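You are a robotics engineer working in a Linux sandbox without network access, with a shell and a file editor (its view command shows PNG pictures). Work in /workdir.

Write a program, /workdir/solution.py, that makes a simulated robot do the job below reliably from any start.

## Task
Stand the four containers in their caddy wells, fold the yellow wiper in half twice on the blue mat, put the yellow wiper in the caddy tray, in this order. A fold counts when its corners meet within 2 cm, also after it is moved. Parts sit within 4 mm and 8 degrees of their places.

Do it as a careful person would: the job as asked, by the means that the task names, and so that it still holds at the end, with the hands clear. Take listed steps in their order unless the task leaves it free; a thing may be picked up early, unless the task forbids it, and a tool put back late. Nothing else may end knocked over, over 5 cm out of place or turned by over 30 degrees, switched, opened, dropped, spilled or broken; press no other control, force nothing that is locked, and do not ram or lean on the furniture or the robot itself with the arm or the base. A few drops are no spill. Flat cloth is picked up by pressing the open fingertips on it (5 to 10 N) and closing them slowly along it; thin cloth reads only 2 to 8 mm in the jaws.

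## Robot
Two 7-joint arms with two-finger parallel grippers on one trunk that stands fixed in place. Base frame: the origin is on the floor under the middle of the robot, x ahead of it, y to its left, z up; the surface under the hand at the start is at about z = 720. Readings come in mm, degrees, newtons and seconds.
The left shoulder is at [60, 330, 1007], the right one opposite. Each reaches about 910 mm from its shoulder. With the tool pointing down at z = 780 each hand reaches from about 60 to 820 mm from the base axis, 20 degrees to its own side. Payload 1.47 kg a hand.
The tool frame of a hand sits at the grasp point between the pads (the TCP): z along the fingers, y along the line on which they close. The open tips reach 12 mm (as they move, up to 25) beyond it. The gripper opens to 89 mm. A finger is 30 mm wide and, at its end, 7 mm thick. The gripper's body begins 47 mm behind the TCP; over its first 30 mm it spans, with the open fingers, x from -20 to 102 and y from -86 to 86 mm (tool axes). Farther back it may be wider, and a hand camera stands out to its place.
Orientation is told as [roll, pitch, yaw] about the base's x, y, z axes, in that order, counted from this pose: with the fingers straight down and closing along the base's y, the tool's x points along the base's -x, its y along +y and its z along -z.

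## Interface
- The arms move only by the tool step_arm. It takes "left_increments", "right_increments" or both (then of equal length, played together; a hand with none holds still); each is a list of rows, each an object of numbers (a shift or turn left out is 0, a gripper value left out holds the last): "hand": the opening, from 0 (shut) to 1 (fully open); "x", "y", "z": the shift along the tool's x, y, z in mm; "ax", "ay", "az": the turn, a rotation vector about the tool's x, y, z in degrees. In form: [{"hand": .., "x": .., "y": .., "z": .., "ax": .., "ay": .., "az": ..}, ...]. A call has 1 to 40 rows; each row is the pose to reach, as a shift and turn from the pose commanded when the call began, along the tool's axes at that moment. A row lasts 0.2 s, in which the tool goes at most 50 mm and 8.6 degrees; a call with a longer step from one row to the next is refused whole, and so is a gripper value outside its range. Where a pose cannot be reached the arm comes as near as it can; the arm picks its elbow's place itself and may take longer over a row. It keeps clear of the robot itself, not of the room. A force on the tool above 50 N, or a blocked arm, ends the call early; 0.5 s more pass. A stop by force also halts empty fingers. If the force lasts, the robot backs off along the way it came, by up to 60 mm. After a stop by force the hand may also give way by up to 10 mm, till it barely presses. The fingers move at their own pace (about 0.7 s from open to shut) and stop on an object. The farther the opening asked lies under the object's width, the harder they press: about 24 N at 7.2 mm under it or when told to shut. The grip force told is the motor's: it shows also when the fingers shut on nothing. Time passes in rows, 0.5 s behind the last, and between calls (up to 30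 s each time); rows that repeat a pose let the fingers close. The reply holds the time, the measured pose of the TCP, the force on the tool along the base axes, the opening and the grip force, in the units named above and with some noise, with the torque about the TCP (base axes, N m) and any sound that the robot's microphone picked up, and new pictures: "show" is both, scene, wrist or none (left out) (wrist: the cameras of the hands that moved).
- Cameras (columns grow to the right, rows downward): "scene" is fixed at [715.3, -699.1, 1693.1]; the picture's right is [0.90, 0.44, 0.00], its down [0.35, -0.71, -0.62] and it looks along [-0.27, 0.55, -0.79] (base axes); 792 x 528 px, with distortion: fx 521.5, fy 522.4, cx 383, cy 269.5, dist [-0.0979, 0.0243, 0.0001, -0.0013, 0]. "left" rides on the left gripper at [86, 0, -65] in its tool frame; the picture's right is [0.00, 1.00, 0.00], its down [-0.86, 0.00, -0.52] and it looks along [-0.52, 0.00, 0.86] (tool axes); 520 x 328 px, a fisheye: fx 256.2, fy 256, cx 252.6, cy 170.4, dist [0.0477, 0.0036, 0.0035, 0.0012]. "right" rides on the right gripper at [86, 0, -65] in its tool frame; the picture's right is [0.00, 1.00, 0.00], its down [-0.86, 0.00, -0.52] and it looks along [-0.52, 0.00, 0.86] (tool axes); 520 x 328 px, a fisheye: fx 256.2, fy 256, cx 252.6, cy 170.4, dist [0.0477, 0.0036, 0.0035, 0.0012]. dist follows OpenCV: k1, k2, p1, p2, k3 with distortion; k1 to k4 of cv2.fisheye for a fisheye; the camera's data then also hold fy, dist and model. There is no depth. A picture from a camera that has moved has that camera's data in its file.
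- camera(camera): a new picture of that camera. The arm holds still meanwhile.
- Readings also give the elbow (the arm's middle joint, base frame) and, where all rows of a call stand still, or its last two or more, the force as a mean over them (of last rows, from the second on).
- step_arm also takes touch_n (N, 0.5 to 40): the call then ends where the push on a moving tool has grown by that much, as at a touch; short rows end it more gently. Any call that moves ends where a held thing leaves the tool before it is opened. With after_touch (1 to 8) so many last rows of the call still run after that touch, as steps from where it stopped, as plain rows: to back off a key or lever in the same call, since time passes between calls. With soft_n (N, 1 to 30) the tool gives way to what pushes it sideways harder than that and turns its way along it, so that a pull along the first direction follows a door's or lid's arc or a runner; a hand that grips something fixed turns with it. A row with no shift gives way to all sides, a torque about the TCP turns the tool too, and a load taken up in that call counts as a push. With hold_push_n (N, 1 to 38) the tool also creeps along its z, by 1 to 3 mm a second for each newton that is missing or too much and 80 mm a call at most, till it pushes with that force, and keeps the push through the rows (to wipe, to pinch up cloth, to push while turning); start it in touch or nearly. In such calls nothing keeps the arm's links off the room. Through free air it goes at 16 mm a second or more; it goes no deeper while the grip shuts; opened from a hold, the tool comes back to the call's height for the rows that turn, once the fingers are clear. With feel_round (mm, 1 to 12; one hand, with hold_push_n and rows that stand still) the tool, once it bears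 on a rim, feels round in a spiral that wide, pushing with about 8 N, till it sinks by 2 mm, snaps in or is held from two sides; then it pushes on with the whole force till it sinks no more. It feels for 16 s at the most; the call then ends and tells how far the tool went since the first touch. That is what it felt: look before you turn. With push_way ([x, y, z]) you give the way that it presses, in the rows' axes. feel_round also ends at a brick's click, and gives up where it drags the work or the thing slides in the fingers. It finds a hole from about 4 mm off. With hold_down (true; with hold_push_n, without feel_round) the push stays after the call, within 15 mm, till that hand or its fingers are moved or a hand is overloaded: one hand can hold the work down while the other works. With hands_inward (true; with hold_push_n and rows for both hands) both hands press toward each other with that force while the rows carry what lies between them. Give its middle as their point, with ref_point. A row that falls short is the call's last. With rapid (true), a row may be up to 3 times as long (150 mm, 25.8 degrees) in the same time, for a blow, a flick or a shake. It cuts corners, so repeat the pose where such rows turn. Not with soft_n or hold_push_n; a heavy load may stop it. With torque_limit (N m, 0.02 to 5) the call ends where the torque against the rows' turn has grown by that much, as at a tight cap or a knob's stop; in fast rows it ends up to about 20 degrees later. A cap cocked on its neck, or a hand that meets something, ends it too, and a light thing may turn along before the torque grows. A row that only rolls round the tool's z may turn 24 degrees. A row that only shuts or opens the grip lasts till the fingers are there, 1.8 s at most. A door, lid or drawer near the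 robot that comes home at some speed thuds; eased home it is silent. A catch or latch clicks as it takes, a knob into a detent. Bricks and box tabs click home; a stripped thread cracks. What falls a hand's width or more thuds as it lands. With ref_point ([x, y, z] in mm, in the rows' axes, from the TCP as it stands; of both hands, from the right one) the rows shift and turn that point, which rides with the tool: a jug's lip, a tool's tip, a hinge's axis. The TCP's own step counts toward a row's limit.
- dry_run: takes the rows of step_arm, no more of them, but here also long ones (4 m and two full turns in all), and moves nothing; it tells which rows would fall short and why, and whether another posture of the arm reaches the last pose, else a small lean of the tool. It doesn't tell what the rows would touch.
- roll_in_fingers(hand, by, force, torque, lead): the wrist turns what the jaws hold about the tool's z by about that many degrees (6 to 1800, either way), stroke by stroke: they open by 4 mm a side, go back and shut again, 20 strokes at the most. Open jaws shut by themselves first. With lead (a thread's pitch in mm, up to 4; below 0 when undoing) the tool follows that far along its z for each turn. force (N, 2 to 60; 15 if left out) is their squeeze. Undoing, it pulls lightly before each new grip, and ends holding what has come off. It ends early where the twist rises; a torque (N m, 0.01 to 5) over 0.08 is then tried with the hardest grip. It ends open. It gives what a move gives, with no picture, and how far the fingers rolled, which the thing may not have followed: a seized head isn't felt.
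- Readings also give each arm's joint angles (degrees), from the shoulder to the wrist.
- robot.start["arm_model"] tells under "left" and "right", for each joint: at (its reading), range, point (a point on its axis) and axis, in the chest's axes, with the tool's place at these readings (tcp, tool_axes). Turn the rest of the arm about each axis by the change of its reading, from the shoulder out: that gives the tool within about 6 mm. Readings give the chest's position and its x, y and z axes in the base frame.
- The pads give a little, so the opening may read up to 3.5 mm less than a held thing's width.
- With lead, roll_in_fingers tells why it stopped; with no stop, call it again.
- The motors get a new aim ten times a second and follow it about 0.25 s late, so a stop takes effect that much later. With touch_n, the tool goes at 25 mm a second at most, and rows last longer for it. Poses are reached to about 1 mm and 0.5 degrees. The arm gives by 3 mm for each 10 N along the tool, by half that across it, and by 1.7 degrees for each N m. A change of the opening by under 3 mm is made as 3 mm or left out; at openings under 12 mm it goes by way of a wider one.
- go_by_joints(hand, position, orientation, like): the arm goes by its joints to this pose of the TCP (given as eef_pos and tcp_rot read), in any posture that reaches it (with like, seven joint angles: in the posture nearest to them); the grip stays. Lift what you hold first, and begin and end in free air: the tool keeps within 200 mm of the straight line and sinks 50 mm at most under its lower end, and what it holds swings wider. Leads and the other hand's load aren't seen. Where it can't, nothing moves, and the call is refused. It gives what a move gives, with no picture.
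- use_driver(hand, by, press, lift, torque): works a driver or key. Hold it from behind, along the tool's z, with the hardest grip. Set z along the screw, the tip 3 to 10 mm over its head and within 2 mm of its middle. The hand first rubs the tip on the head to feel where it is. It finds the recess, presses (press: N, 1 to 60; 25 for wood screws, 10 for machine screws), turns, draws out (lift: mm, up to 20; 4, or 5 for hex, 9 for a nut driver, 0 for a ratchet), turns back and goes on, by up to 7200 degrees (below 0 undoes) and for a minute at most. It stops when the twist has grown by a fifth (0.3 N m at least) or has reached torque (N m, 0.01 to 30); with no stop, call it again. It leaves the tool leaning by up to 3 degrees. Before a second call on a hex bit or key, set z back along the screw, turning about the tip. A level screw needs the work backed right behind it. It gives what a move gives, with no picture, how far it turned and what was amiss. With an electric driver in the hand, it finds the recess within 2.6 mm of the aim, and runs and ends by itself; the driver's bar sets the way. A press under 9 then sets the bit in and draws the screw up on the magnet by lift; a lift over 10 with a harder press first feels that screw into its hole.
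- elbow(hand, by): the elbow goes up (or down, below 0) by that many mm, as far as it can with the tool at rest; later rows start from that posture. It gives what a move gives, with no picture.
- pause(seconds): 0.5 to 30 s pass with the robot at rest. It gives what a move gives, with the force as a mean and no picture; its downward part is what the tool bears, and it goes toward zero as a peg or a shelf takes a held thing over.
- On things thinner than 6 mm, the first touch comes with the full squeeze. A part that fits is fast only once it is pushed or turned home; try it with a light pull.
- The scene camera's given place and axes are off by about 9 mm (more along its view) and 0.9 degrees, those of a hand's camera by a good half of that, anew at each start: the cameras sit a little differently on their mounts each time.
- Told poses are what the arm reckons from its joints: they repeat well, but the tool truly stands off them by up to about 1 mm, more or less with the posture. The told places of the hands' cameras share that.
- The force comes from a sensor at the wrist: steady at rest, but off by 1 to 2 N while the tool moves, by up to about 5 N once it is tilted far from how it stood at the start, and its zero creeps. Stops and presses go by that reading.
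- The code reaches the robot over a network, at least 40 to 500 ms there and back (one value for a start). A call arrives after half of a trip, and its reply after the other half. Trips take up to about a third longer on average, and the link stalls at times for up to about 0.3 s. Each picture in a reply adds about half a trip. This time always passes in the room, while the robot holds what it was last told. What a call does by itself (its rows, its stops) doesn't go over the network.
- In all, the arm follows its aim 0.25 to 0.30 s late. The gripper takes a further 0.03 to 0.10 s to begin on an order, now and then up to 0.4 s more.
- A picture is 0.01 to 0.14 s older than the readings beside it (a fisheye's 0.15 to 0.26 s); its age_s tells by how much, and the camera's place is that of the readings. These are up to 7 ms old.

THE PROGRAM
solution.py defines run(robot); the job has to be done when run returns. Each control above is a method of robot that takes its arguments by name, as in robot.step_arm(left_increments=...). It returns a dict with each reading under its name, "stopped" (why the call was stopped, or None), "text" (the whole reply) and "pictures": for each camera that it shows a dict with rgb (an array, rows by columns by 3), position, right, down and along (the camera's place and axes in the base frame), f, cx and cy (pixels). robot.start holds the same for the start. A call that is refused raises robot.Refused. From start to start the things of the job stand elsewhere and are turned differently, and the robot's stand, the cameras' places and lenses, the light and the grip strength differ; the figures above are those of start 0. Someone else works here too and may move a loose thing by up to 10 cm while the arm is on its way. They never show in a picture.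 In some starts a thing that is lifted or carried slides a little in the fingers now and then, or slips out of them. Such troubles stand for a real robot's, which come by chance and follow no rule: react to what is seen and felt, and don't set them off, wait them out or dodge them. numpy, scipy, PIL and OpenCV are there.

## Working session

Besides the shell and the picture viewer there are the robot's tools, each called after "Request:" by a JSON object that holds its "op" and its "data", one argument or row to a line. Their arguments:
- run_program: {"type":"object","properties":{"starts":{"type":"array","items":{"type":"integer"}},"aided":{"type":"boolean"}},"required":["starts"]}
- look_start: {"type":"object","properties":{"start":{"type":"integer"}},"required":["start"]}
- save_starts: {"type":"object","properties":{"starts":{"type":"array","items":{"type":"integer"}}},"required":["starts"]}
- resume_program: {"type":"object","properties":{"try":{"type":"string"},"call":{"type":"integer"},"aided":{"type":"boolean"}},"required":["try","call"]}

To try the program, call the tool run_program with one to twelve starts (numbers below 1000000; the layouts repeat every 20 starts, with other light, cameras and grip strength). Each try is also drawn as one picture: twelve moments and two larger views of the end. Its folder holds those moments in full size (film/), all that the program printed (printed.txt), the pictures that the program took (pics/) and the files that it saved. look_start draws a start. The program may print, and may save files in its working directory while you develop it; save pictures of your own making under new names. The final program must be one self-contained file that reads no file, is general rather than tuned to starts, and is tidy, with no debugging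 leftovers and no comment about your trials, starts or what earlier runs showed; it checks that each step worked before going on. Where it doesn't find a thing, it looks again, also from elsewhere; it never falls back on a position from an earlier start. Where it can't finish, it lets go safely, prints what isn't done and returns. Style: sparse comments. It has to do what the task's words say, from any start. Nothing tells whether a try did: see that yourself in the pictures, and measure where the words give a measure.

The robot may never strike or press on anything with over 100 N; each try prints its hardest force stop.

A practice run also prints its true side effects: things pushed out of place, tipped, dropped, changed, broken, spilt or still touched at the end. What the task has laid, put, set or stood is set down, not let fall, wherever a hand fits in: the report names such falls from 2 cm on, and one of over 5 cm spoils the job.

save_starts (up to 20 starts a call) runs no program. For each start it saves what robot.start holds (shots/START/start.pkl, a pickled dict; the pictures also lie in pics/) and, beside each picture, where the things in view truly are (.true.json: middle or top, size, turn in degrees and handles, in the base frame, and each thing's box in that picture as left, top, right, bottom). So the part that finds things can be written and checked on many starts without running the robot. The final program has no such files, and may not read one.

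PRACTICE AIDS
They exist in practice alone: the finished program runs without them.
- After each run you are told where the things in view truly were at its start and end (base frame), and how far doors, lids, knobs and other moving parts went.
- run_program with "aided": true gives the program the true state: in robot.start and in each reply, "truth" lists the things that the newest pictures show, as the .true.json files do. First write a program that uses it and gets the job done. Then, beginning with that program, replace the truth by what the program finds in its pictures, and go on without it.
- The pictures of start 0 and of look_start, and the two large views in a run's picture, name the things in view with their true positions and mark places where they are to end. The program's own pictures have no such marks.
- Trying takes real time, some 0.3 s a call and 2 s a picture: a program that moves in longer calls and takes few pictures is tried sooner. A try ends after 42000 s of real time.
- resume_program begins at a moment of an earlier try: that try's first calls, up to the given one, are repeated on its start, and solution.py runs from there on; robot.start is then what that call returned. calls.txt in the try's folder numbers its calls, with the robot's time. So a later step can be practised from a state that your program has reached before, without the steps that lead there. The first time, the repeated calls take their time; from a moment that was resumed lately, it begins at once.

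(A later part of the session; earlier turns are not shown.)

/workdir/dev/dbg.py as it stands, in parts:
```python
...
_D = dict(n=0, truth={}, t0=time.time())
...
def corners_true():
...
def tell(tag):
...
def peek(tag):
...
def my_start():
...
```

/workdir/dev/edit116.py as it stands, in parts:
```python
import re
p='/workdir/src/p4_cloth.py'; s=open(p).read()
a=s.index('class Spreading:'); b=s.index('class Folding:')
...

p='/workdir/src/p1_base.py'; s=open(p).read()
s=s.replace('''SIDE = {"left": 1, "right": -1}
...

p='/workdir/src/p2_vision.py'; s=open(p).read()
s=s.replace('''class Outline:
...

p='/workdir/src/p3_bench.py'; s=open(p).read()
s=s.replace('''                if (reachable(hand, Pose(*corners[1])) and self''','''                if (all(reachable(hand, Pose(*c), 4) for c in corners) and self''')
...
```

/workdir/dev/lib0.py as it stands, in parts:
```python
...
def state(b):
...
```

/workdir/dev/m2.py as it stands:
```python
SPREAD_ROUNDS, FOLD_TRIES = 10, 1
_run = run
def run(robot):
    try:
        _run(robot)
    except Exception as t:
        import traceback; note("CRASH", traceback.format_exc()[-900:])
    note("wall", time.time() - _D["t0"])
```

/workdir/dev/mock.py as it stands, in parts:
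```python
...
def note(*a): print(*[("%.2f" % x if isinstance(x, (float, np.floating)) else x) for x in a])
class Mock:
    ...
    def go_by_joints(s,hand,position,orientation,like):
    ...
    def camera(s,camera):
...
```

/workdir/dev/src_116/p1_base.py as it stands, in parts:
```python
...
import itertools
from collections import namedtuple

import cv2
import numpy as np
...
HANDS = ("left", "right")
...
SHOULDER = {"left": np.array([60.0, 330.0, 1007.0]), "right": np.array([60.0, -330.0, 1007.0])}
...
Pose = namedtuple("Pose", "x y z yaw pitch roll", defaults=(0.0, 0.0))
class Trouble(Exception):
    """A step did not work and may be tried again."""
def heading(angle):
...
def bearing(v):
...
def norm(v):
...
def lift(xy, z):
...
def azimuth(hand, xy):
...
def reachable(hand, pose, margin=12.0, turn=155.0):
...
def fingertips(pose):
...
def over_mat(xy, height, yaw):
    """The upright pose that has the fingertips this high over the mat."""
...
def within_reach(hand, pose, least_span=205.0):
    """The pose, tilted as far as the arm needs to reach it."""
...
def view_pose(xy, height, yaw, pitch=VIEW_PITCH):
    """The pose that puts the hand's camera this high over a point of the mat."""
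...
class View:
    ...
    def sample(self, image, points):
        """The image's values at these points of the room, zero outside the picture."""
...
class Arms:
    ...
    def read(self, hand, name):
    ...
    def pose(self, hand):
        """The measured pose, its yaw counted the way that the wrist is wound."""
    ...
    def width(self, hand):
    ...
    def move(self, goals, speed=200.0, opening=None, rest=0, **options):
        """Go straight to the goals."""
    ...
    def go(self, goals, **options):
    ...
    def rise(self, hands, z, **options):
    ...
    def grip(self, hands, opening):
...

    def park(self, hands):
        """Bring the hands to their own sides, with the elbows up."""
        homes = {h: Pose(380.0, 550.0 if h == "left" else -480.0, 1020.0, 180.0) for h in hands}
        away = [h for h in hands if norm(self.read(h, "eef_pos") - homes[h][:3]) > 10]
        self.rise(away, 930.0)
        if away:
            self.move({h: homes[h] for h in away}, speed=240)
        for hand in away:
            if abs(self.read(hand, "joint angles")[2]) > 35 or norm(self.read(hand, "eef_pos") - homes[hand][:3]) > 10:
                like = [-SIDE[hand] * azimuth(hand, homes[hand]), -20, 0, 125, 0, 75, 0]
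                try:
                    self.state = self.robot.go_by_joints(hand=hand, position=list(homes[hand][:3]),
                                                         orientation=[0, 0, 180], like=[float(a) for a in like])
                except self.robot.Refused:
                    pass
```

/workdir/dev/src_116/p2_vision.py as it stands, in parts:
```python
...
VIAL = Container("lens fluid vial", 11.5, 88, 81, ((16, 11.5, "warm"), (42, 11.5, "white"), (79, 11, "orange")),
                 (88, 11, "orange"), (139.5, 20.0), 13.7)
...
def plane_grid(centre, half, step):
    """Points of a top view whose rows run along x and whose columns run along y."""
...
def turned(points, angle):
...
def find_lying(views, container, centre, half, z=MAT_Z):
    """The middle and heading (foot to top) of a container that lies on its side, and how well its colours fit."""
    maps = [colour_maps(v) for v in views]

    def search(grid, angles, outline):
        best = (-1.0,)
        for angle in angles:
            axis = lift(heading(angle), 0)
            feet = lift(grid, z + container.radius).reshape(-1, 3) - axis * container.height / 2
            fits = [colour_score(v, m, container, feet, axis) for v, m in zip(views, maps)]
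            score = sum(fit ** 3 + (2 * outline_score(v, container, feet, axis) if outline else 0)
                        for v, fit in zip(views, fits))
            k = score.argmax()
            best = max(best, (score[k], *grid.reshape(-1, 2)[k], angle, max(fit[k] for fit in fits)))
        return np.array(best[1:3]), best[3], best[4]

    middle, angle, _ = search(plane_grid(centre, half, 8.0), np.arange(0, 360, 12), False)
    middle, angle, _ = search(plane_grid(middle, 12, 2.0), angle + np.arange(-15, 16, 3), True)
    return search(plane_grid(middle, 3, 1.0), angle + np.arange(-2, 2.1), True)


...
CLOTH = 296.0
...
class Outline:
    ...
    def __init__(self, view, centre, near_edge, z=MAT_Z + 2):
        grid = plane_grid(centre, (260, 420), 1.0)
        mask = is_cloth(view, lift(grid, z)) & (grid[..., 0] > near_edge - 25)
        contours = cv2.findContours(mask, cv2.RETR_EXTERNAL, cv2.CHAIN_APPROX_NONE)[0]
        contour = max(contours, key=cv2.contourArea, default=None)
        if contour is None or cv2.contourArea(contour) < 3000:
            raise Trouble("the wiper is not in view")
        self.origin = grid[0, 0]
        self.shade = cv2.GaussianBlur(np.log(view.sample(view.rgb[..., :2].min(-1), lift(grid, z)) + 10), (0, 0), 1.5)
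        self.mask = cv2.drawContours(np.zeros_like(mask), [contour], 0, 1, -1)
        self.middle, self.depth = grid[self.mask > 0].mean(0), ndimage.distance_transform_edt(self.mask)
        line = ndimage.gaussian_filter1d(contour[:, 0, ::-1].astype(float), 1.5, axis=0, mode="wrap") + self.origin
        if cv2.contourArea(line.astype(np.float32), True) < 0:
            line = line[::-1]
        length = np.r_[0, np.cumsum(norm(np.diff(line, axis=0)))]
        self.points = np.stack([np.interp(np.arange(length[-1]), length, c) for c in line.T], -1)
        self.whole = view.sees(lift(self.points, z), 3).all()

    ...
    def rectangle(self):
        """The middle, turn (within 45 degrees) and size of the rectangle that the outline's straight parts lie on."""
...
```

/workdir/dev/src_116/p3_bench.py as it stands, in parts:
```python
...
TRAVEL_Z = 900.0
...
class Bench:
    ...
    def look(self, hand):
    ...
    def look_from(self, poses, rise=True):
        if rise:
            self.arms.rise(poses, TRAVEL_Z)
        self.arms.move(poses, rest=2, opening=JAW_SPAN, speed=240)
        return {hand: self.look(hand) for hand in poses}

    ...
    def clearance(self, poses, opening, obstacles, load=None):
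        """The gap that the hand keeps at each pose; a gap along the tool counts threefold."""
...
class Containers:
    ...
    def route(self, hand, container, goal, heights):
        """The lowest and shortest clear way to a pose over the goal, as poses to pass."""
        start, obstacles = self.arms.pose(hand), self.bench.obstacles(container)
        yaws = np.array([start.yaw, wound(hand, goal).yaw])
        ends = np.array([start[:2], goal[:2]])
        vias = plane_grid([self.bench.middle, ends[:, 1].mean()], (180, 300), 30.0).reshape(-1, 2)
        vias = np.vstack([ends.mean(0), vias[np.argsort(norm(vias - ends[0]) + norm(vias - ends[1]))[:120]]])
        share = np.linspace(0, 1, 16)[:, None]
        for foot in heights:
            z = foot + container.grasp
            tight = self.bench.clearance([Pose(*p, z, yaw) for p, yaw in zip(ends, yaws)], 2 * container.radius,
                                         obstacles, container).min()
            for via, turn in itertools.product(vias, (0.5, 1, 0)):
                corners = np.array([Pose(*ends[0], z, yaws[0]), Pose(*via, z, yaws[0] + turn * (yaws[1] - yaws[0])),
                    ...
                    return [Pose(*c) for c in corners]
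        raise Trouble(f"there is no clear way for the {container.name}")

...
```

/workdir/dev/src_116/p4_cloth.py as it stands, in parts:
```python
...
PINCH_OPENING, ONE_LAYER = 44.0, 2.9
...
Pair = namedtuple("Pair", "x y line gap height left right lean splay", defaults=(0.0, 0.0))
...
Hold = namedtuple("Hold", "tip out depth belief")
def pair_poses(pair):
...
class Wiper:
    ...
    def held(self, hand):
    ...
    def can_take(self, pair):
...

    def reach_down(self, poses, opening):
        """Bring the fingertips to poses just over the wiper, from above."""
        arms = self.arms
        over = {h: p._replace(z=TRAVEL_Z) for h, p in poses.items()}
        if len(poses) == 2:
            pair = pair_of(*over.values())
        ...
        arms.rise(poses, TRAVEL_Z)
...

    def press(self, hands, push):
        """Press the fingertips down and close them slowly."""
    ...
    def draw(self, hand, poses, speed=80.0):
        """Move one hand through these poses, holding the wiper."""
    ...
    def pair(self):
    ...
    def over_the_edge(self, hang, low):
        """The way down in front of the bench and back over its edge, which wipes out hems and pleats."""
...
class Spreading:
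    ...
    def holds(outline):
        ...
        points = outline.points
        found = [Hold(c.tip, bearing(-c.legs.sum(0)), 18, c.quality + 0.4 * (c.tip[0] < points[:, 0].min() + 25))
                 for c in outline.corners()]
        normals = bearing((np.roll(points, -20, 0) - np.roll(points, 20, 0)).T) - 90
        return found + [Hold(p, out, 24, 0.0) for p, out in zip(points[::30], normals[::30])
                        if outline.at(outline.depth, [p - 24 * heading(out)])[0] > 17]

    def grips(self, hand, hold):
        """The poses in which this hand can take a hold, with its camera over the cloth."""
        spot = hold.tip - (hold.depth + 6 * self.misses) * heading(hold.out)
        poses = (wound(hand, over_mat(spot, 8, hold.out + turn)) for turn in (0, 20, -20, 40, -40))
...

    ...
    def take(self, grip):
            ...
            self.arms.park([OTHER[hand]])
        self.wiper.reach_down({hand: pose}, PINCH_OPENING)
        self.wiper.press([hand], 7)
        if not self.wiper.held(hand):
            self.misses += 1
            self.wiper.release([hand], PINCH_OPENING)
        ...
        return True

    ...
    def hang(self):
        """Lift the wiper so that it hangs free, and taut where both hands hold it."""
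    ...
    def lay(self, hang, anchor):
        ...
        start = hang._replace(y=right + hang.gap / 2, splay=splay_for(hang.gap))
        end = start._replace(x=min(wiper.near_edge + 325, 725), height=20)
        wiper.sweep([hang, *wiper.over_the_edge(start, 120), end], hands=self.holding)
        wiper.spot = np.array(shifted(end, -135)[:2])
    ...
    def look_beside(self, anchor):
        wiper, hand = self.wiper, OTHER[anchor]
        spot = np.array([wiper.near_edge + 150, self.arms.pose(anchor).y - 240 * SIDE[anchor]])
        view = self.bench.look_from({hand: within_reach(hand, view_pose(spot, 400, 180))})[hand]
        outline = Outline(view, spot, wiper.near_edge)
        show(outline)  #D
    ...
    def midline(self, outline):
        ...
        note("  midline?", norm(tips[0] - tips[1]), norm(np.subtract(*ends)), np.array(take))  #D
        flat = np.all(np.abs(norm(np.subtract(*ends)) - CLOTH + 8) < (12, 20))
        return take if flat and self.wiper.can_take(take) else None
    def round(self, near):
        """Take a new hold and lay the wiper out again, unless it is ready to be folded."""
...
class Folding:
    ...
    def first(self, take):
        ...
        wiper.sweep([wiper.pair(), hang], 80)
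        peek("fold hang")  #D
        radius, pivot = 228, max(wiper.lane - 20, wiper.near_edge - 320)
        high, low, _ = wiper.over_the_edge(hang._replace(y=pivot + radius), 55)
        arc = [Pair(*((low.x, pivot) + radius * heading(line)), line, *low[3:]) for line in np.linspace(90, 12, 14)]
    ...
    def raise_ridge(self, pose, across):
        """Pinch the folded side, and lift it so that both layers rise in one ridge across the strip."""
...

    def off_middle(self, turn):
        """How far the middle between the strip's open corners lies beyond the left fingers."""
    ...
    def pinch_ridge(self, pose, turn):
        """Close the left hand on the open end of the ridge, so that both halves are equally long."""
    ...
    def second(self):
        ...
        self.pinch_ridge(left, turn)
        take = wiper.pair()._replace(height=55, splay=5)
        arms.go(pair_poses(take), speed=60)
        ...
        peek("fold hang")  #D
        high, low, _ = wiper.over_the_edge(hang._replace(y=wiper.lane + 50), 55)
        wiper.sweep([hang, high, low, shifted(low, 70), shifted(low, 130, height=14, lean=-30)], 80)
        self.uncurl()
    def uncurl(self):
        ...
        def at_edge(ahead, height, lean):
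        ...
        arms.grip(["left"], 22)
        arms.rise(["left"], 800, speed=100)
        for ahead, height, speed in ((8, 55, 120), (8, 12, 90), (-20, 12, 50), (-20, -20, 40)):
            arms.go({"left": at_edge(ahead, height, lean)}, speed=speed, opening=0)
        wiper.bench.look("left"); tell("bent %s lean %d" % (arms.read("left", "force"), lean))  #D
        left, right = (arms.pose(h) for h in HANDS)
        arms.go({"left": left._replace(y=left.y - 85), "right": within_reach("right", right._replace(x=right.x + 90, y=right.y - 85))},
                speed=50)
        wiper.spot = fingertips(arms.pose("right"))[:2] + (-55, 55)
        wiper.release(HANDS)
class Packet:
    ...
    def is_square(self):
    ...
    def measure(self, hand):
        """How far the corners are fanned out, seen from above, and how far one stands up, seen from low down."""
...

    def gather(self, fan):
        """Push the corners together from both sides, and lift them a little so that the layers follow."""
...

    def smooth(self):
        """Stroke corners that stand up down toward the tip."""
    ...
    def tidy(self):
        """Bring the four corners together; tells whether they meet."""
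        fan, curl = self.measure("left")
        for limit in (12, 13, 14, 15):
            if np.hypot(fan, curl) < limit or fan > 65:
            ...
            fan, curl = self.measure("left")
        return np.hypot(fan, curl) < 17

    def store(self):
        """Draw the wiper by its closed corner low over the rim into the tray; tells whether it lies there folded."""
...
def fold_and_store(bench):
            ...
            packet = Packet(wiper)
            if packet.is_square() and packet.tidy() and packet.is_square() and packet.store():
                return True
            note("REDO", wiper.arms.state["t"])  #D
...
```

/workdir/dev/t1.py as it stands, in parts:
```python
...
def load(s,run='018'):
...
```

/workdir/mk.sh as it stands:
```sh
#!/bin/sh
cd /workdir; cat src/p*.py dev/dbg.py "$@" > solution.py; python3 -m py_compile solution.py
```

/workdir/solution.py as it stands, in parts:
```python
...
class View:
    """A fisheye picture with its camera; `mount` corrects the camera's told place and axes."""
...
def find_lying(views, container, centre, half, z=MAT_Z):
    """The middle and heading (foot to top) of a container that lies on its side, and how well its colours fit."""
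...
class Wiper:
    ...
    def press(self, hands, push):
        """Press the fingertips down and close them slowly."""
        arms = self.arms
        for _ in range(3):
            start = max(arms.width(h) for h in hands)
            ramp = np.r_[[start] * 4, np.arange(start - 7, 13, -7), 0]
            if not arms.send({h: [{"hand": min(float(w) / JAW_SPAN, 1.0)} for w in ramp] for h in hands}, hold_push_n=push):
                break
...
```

```bash
cd /workdir; for r in 117 118 119 120 121 122; do grep -vE "^  T |rect" runs/${r}_*/log.txt | cut -c1-170; done
```

```text
case {'ridge': 1, 'o': 44, 'part': 44, 'push': 5}
    flat local [[149, 0], [-148, 0], [-148, 0], [147, -1]]
  press {'right': (6.4, 746.5)}
    right local [[141, 0], [-140, 0], [-140, 0], [139, -1]]
z 751.90 43.50
  press 4.50 [ 0.3 -0.5  0.9]
    left local [[119, 4], [-119, -4], [-118, -3], [118, 4]]
  SHORT stopped in row 5 (left hand): the arm was blocked (arm near the robot's body); the commanded pose is now the measured one [[206, 215, 732, 270, -3, -20], [322, 94
case {'ridge': 0, 'o': 52, 'part': 30, 'push': 5}
    flat local [[149, 0], [-148, 1], [-148, 1], [147, -1]]
  press {'right': (6.1, 746.4)}
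    right local [[144, -1], [-143, 1], [-143, 2], [142, -2]]
case {'ridge': 0, 'o': 44, 'part': 0, 'push': 5}
    flat local [[149, 0], [-148, 1], [-148, 1], [147, -1]]
  press {'right': (6.4, 746.5)}
    right local [[144, -4], [-144, 4], [-143, 4], [142, -5]]
case {'ridge': 0, 'o': 44, 'part': 0, 'push': 14}
    flat local [[149, 0], [-148, 1], [-148, 1], [147, -1]]
  press {'right': (6.1, 746.4)}
    right local [[145, -4], [-144, 4], [-144, 4], [143, -3]]
case {'ridge': 2, 'o': 44, 'part': 0, 'push': 7}
    flat local [[149, 0], [-148, 1], [-148, 1], [147, -1]]
    right local [[149, 0], [-148, 1], [-148, 1], [147, -1]]
  press {'left': (4.5, 747.4), 'right': (5.1, 746.7)}
    left local [[132, -2], [-131, 1], [-131, 1], [130, -1]]
  PACKET size [148.5 145.5] diagonal 139.05 true ([[2, 0, -1, 0], [1, 4, -1, -4], [8, 8, 14, 1]], 13)
wall 271.63 Mon Jan  4 09:30:35 2027
case {'ridge': 0, 'o': 44, 'part': 0, 'push': 2}
    flat local [[149, 0], [-148, 1], [-148, 1], [147, -1]]
  press {'right': (6.4, 746.6)}
    right local [[144, -2], [-143, 2], [-143, 2], [142, -2]]
```

```bash
cd /workdir && cat > dev/edit.py <<'E'
import re
def sub(path, old, new):
    s = open(path).read()
    assert s.count(old) == 1, (path, s.count(old), old[:70])
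    open(path, "w").write(s.replace(old, new))
def between(path, a, b, new):
    s = open(path).read()
    assert s.count(a) == 1, (path, s.count(a), a)
    i = s.index(a); j = s.index(b, i + 1)
    open(path, "w").write(s[:i] + new + s[j:])
P1, P2, P3, P4 = ("/workdir/src/" + n for n in ("p1_base.py", "p2_vision.py", "p3_bench.py", "p4_cloth.py"))
E
python3 - <<'E'
exec(open('/workdir/dev/edit.py').read())
sub(P1, '''    def park(self, hands):
''', '''    def raise_elbows(self, hands=HANDS):
        """Straight moves let the elbows sink sideways, where they meet the trunk or the other arm."""
        for hand in hands:
            aside = (self.read(hand, "elbow") - SHOULDER[hand])[:2] @ heading(azimuth(hand, self.pose(hand)) + 90)
            if abs(aside) > 60:
                before = np.r_[self.pose(hand), self.state["t"]]  #D
                with suppress(self.robot.Refused):
                    self.state = self.robot.elbow(hand=hand, by=250)
                note("  elbow", hand, round(aside), round((self.read(hand, "elbow") - SHOULDER[hand])[:2] @ heading(azimuth(hand, self.pose(hand)) + 90)), np.r_[self.pose(hand), self.state["t"]] - before)  #D

    def park(self, hands):
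''')
sub(P1, '''                try:
                    self.state = self.robot.go_by_joints(hand=hand, position=list(homes[hand][:3]),
                                                         orientation=[0, 0, 180], like=[float(a) for a in like])
                except self.robot.Refused:
                    pass
''', '''                with suppress(self.robot.Refused):
                    self.state = self.robot.go_by_joints(hand=hand, position=list(homes[hand][:3]),
                                                         orientation=[0, 0, 180], like=[float(a) for a in like])
''')
sub(P1, "from collections import namedtuple\n", "from collections import namedtuple\nfrom contextlib import suppress\n")
sub(P2, '''    return search(plane_grid(middle, 3, 1.0), angle + np.arange(-2, 2.1), True)
''', '''    if container is VIAL:
        # Its glass has the hue of its cap, but is darker.
        ends = lift(middle + np.outer([-34, 34], heading(angle)), z + container.radius)
        foot, top = views[0].sample(cv2.GaussianBlur(views[0].rgb[..., 0] - views[0].rgb[..., 2], (0, 0), 2), ends)
        angle = (angle + 180 * (foot > top)) % 360
    return search(plane_grid(middle, 8, 1.0), angle + np.arange(-2, 2.1), True)
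''')
sub(P2, "cv2.contourArea(contour) < 3000", "cv2.contourArea(contour) < 1500")
between(P3, '''        for foot in heights:
''', '''        raise Trouble(f"there is no clear way''', '''        for levels in sorted(itertools.combinations_with_replacement(heights + container.grasp, 2), key=max):
            first, last = (Pose(*p, z, yaw) for p, z, yaw in zip(ends, levels, yaws))
            if not (reachable(hand, first, 4) and reachable(hand, last, 4)):
                continue
            tight = self.bench.clearance([first, last], 2 * container.radius, obstacles, container).min()
            for via, turn in itertools.product(vias, (0.5, 1, 0)):
                corners = first, Pose(*via, last.z, first.yaw + turn * (last.yaw - first.yaw)), last
                poses = np.vstack([np.linspace(a, b, 16) for a, b in zip(corners, corners[1:])])
                if reachable(hand, corners[1], 4) and self.bench.clearance(
                        poses, 2 * container.radius, obstacles, container).min() > np.clip(tight - 2, 3, 14):
                    return corners
''')
sub(P3, "        share = np.linspace(0, 1, 16)[:, None]\n", "")

# spreading
sub(P4, '''    def reach_down(self, poses, opening):
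        """Bring the fingertips to poses just over the wiper, from above."""
        arms = self.arms
        over = {h: p._replace(z=TRAVEL_Z) for h, p in poses.items()}
''', '''    def reach_down(self, poses, opening, travel=TRAVEL_Z):
        """Bring the fingertips to poses just over the wiper, from above."""
        arms = self.arms
        over = {h: p._replace(z=travel) for h, p in poses.items()}
''')
sub(P4, '''        arms.rise(poses, TRAVEL_Z)
        arms.go({h: within_reach(h, p) for h, p in over.items()}, opening=opening, speed=240)
''', '''        arms.rise(poses, travel)
        arms.raise_elbows()
        arms.go({h: within_reach(h, p) for h, p in over.items()}, opening=opening, speed=240)
        arms.raise_elbows()
''')
sub(P4, '''        found = [Hold(c.tip, bearing(-c.legs.sum(0)), 18, c.quality + 0.4 * (c.tip[0] < points[:, 0].min() + 25))
                 for c in outline.corners()]
''', '''        found = [Hold(c.tip, bearing(-c.legs.sum(0)), 10 if c.quality > 0.7 else 15,
                      c.quality + 0.4 * (c.tip[0] < points[:, 0].min() + 25)) for c in outline.corners()]
''')
sub(P4, "[Hold(p, out, 24, 0.0) for p, out", "[Hold(p, out, 15, 0.0) for p, out")
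sub(P4, "(hold.depth + 6 * self.misses)", "(hold.depth + 4 * self.misses)")
between(P4, '''        self.wiper.reach_down({hand: pose}, PINCH_OPENING)
''', '''            self.misses += 1''', '''        with suppress(Trouble):
            self.wiper.reach_down({hand: pose}, min(30 + 7 * self.misses, PINCH_OPENING), 840 if self.holding else TRAVEL_Z)
            self.wiper.press([hand], 7)
        if not self.wiper.held(hand):
''')
sub(P4, '''        end = start._replace(x=min(wiper.near_edge + 325, 725), height=20)
''', '''        end = start._replace(x=min(wiper.near_edge + 325, 725 - np.clip(hang.gap - 280, 0, 70)), height=20)
        self.arms.raise_elbows(self.holding)
''')
sub(P4, '''        view = self.bench.look_from({hand: within_reach(hand, view_pose(spot, 400, 180))})[hand]
''', '''        self.arms.raise_elbows()
        view = self.bench.look_from({hand: within_reach(hand, view_pose(spot, 400, 180))})[hand]
''')
sub(P4, "spot = np.array([wiper.near_edge + 150, self.arms", "spot = np.array([max(wiper.near_edge + 160, 420), self.arms")
sub(P4, "flat = np.all(np.abs(norm(np.subtract(*ends)) - CLOTH + 8) < (12, 20))", "flat = np.all(np.abs(norm(np.subtract(*ends)) - (283, 274)) < (17, 34))")

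# fold 2
between(P4, '''    def off_middle(self, turn):''', '''        take = wiper.pair()._replace(height=55, splay=5)''', '''    def pinch_ridge(self, pose):
        """Close the left hand on the ridge's open end; without pressing if it can, since that shifts the layers."""
        arms = self.arms
        for opening, push in ((40, None), (44, 5), (56, 7)):
            arms.go({"left": pose._replace(z=800)}, opening=opening)
            arms.go({"left": pose._replace(z=pose.z - 3)}, speed=60)
            self.wiper.press(["left"], push)
            if arms.width("left") > ONE_LAYER + 0.3:
                return
            arms.grip(["left"], 22)
        raise Trouble("the fingers did not get both layers")

    def second(self):
        """Leaves a packet with the new fold on its far side."""
        wiper, arms = self.wiper, self.arms
        middle, turn, size = wiper.look().rectangle()
        take = Pair(*middle, turn + 90, 114, 8, 180, 0, splay=1)
        if np.any(np.abs(size - [CLOTH + 1, CLOTH / 2]) > 10) or not wiper.can_take(take):
            raise Trouble("the first fold is uneven")
        spans("strip", turn)  #D
        left, right = pair_poses(take).values()
        arms.go({"left": within_reach("left", over_mat(left[:2] + 135 * heading(take.line), 156, left.yaw)),
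                 "right": within_reach("right", right._replace(z=TRAVEL_Z))}, speed=240)
        arms.raise_elbows()
        if variant() == "A":
            for z in (800, left.z):
                arms.go({"left": left._replace(z=z), "right": right._replace(z=z)}, opening=44, speed=120)
            wiper.press(HANDS, 7)
            if min(arms.width(h) for h in HANDS) < ONE_LAYER + 0.3:
                spans("thin", turn)
                arms.grip(HANDS, 44); arms.rise(HANDS, 800)
                self.raise_ridge(right, heading(take.line))
                self.pinch_ridge(left)
        else:
            self.raise_ridge(right, heading(take.line))
            spans("ridge", turn)  #D
            self.pinch_ridge(left)
        wiper.bench.look("left"); spans("pinched v%d" % _D["n"], wiper.pair().line - 90, fingertips(arms.pose("left"))[:2], False)  #D
''')
sub(P4, '''        peek("fold hang")  #D
        high, low, _ = wiper.over_the_edge(hang._replace(y=wiper.lane + 50), 55)
''', '''        high, low, _ = wiper.over_the_edge(hang._replace(y=wiper.lane + 50), 55)
''')
sub(P4, '''        arms.rise(["left"], 800, speed=100)
''', '''        arms.rise(["left"], 800, speed=100)
        arms.raise_elbows(["left"])
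''')
sub(P4, '''            arms.go({"left": at_edge(ahead, height, lean)}, speed=speed, opening=0)
        wiper.bench.look("left"); tell("bent %s lean %d" % (arms.read("left", "force"), lean))  #D
        left, right = (arms.pose(h) for h in HANDS)
        arms.go({"left": left._replace(y=left.y - 85), "right": within_reach("right", right._replace(x=right.x + 90, y=right.y - 85))},
                speed=50)
''', '''            arms.move({"left": at_edge(ahead, height, lean)}, speed=speed, opening=0)
        left, right = (arms.pose(h)._replace(y=arms.pose(h).y - 85) for h in HANDS)
        arms.move({"left": left, "right": within_reach("right", right._replace(x=right.x + 90))}, speed=50)
        wiper.draw("right", [right._replace(x=right.x + 130)], 60)
''')
between(P4, "    def gather(self, fan):", "    def smooth(self):", "")
between(P4, '''        for limit in (12, 13, 14, 15):''', '''        return np.hypot(fan, curl) < 17''', '''        for limit in (12, 14):
            if np.hypot(fan, curl) < limit or fan > 16:
                break
            self.smooth()
            fan, curl = self.measure("left")
''')
sub(P4, '''            if packet.is_square() and packet.tidy() and packet.is_square() and packet.store():
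''', '''            if packet.is_square() and packet.tidy() and go_on(0) and packet.is_square() and packet.store() and go_on(1):
''')
E
cat >> dev/dbg.py <<'E'
def spans(tag, turn, centre=None, look=True):
    if not _D.get("aided"): return
    if look and tag != "strip":
        for t in _D["robot"].camera(camera="scene").get("truth") or []: _D["truth"][t["name"]] = t
    C = corners_true(); L = turned(C[:, :2] - (C[:, :2].mean(0) if centre is None else centre), -turn)
    note("  LOCAL", tag, str(np.c_[L, C[:, 2] - 720].round().astype(int).tolist()).replace(" ", ""))
def variant():
    _D["folds"] = _D.get("folds", 0) + 1
    v = "AB"[(_D["folds"] + my_start()) % 2]
    note("VARIANT", v)
    return v
def go_on(stage):
    note("PASSED", stage, _D["folds"])
    return _D["folds"] >= FOLDS_WANTED or (stage == 0 and my_start() % 4 < 2)
FOLDS_WANTED = 1
E
sed -i '1s/.*/SPREAD_ROUNDS, FOLD_TRIES, FOLDS_WANTED = 7, 2, 2/' dev/m2.py; ./mk.sh dev/m2.py; cat dev/mock.py | head -70
```

```text
import sys,os,pickle,glob
os.makedirs('/tmp/mock_start0',exist_ok=True); os.chdir('/tmp/mock_start0')
exec(open('/workdir/solution.py').read())
PIC=pickle.load(open('/workdir/runs/115_start5/v047_right.pkl','rb'))[0]
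def note(*a): print(*[("%.2f" % x if isinstance(x, (float, np.floating)) else x) for x in a])
class Mock:
    class Refused(Exception): pass
    def __init__(s):
        s.p={'left':np.array([380,550,1020.]),'right':np.array([380,-480,1020.])}; s.R={h:tool_axes(180) for h in HANDS}
        s.w={h:89. for h in HANDS}; s.t=0; s.j={h:0. for h in HANDS}; s.poly=None; s.start=s.reply()
    def pose(s,h):
        r,p,y=Rotation.from_matrix(s.R[h]*[-1,1,-1]).as_euler('xyz',degrees=True); return Pose(*s.p[h],y,p,r)
    def reply(s):
        d=dict(t=s.t,stopped=None,text='')
        for h in HANDS:
            q=s.pose(h); gap=norm(s.p['left']-s.p['right'])
            d.update({h+'_eef_pos':s.p[h].copy(),h+'_tcp_rot':[q.roll,q.pitch,q.yaw],h+'_grip_width':s.w[h],h+'_gripper_force':20,h+'_force':[0,-SIDE[h]*2*(gap>268),0],h+'_joint angles':[0]*6+[SIDE[h]*s.j[h]],h+'_elbow':[0,0,0]})
        return d
    def step_arm(s,**k):
        base={h:(s.p[h].copy(),s.R[h].copy()) for h in HANDS}; warn=set()
        n=max(len(k.get(h+'_increments',[])) for h in HANDS)
        for i in range(n):
            for h in HANDS:
                if h+'_increments' not in k: continue
                r=k[h+'_increments'][i]; p,R=base[h]
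                s.p[h]=p+R@[r.get(a,0) for a in 'xyz']; s.R[h]=R@Rotation.from_rotvec([r.get('a'+a,0) for a in 'xyz'],degrees=True).as_matrix()
                if 'hand' in r: s.w[h]=max(r['hand']*89,4.0)
                q=s.pose(h); s.j[h]+=wrap(wrist_turn(h,q)-s.j[h])
                if not 168<arm_span(h,q)<649: warn.add((h,'span',int(arm_span(h,q))//10*10))
                if abs(s.j[h])>160: warn.add((h,'wrist',int(s.j[h])//10*10))
                if q.x<178 and abs(q.y)<120 and q.z<1100 : warn.add((h,'body',int(q.x)//20*20))
                g=B.clearance([q],44,B.obstacles())[0]
                if g<6: warn.add((h,'gap',int(g)))
            L,Rr=s.pose('left'),s.pose('right')
            pts=np.concatenate([np.array(list(itertools.product(np.linspace(lo[0],hi[0],5),np.linspace(-hi[1],hi[1],5),np.linspace(lo[2],hi[2],5)))) for lo,hi in hand_boxes(10)])@s.R['left'].T+s.p['left']
            m=B.middle; B.middle=2000; g=B.clearance([Rr],10,pts)[0]; B.middle=m
            if g<8: warn.add(('hands',int(g)))
        if warn: print('     WARN',sorted(warn,key=str),[np.round(s.pose(h)).astype(int).tolist() for h in HANDS],[f.name for f in __import__('traceback').extract_stack()[-7:-3]])
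        s.t+=0.2*n+0.7
        return s.reply()
    def go_by_joints(s,hand,position,orientation,like):
        s.p[hand]=np.array(position); s.R[hand]=tool_axes(180); return s.reply()
    def camera(s,camera):
        R=s.R[camera]; pic=dict(PIC,position=s.p[camera]+R@CAMERA_MOUNT,right=R@[0,1,0],down=R@unit(np.array([-.86,0,-.52])),along=R@unit(np.array([-.52,0,.86])))
        v=View(pic); poly=np.array(s.poly(),float)
        pts=np.concatenate([np.linspace(a,b,30) for a,b in zip(poly,np.roll(poly,-1,0))])
        im=np.zeros((328,520,3),np.uint8); im[:]=(85,125,170)
        cv2.fillPoly(im,[(v.project(lift(pts,722))*16).astype(np.int32)],(200,170,40),cv2.LINE_AA,4)
        return dict(pictures={camera:dict(pic,rgb=im)})
def box(c,a,hx,hy): return np.array(c)+turned([(-hx,-hy),(hx,-hy),(hx,hy),(-hx,hy)],a)
for mx,my in eval(sys.argv[1]):
    print('=====',mx,my)
    M=Mock(); B=Bench(M); B.middle=mx; B.caddy=np.array([mx-60,my-310,0.]); B.seated=set(CONTAINERS); B.heap=np.array([[mx-30.,my]])
    st=dict(n=0,poly=box((mx-30,my),30,80,90))
    M.poly=lambda: st['poly']
    def wrapf(cls,name,after):
        f=cls.__dict__.get('_o'+name) or getattr(cls,name); setattr(cls,'_o'+name,f)
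        def g(self,*a):
            r=f(self,*a); after(self,r,*a); return r
        setattr(cls,name,g)
    def a1(self,r,anchor):
        tip=fingertips(self.arms.pose(anchor))[:2]; s=SIDE[anchor]; c=tip+285*heading(180+50*s)
        st['poly']=[tip,c,c+200*heading(180+140*s)]
    def a2(self,end,*a):
        st['n']+=1
        st['poly']=box((end.x-135,end.y),3,146,146) if st['n']>=int(sys.argv[2]) else box((end.x-100,end.y),20,80,120)
    wrapf(Spreading,'draw_aside',a1); wrapf(Spreading,'lay',a2)
    wrapf(Folding,'first',lambda self,r,*a: st.update(poly=box(self.wiper.spot,12,147,72)))
    wrapf(Folding,'second',lambda self,r,*a: st.update(poly=box(self.wiper.spot,0,73,73)))
    f=Wiper.__dict__.get('_od') or Wiper.draw; Wiper._od=f
```

```bash
cd /workdir && python3 - <<'E'
exec(open('/workdir/dev/edit.py').read())
sub(P4, '''        """Press the fingertips down and close them slowly."""
        arms = self.arms
''', '''        """Close the fingers slowly, pressing them down with this force."""
        arms, options = self.arms, {"hold_push_n": push} if push else {}
''')
sub(P4, "for w in ramp] for h in hands}, hold_push_n=push):", "for w in ramp] for h in hands}, **options):")
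sub(P4, "((40, None), (44, 5), (56, 7))", "((40, 0), (44, 5), (56, 7))")
sub('/workdir/dev/mock.py', "h+'_elbow':[0,0,0]", "h+'_elbow':SHOULDER[h]")
E
./mk.sh dev/m2.py; python3 dev/mock.py "[(430,70),(630,-30),(430,-130)]" 3 2>&1 | grep -E "=====|WARN|Error|Trace|TROUBLE|line |PASSED|True|False" | cut -c1-200 | head -40
python3 - <<'E'
import pickle,glob,os
os.chdir('/tmp/mock_start0')
exec(open('/workdir/solution.py').read())
for n in (68,69,70,72,88,89,90,91):
    p,m,t=pickle.load(open(glob.glob('/workdir/runs/116_start8/v%03d_*.pkl'%n)[0],'rb'))
    print(find_lying([View(p,m)],VIAL,np.array([490,209]),110))
E
```

```text
===== 430 70
     WARN [('left', 'gap', 4)] [[574, 301, 756, 130, 0, 0], [360, 37, 1031, 180, 19, 0]] ['run', 'round', 'put_down', 'move']
     WARN [('left', 'gap', 4)] [[574, 301, 756, 130, 0, 0], [360, 37, 1031, 180, 19, 0]] ['run', 'round', 'put_down', 'release']
     WARN [('right', 'wrist', -160), ('right', 'wrist', -170)] [[322, 209, 755, -89, -5, -30], [322, 90, 755, 89, -5, 30]] ['fold_and_store', 'g', 'second', 'sweep']
PASSED 0 1
PASSED 1 1
     WARN [('left', 'gap', 4)] [[574, 301, 756, 130, 0, 0], [360, 37, 1031, 180, 19, 0]] ['run', 'round', 'put_down', 'move']
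     WARN [('left', 'gap', 4)] [[574, 301, 756, 130, 0, 0], [360, 37, 1031, 180, 19, 0]] ['run', 'round', 'put_down', 'release']
     WARN [('hands', 6)] [[389, 195, 800, -78, -1, 0], [412, 83, 800, 102, -1, 0]] ['g', 'second', 'go', 'move']
     WARN [('hands', 6)] [[389, 195, 752, -78, -1, 0], [412, 83, 752, 102, -1, 0]] ['g', 'second', 'go', 'move']
     WARN [('hands', 6)] [[389, 195, 752, -78, -1, 0], [412, 83, 752, 102, -1, 0]] ['<module>', 'fold_and_store', 'g', 'second']
     WARN [('right', 'wrist', -160), ('right', 'wrist', -170)] [[322, 209, 755, -89, -5, -30], [322, 91, 755, 89, -5, 30]] ['fold_and_store', 'g', 'second', 'sweep']
PASSED 0 2
PASSED 1 2
True 422.5000000000002
===== 630 -30
PASSED 0 3
PASSED 1 3
True 232.30000000000013
===== 430 -130
     WARN [('right', 'gap', 4)] [[360, 295, 1031, 180, 19, 0], [574, 31, 756, -130, 0, 0]] ['run', 'round', 'put_down', 'move']
     WARN [('right', 'gap', 4)] [[360, 295, 1031, 180, 19, 0], [574, 31, 756, -130, 0, 0]] ['run', 'round', 'put_down', 'release']
     WARN [('hands', 6)] [[389, 95, 800, -78, -1, 0], [412, -17, 800, 102, -1, 0]] ['g', 'second', 'go', 'move']
     WARN [('hands', 6)] [[389, 95, 752, -78, -1, 0], [412, -17, 752, 102, -1, 0]] ['g', 'second', 'go', 'move']
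     WARN [('hands', 6)] [[389, 95, 752, -78, -1, 0], [412, -17, 752, 102, -1, 0]] ['<module>', 'fold_and_store', 'g', 'second']
PASSED 0 4
     WARN [('right', 'span', 150)] [[400, 313, 980, 135, 0, 0], [275, -237, 787, 115, 35, 0]] ['store', 'measure', 'look_from', 'move']
PASSED 1 4
True 222.00000000000017
(array([490., 210.]), np.float64(315.0), np.float64(0.9978408366441727))
(array([488., 209.]), np.float64(315.0), np.float64(0.9991303384304047))
(array([490., 210.]), np.float64(315.0), np.float64(0.9947164058685303))
(array([488., 210.]), np.float64(315.0), np.float64(0.986865445971489))
(array([490., 210.]), np.float64(315.0), np.float64(0.9949342310428619))
(array([490., 207.]), np.float64(134.0), np.float64(0.9964737892150879))
(array([492., 209.]), np.float64(135.0), np.float64(0.9949317425489426))
(array([491., 207.]), np.float64(135.0), np.float64(0.9953940808773041))
```

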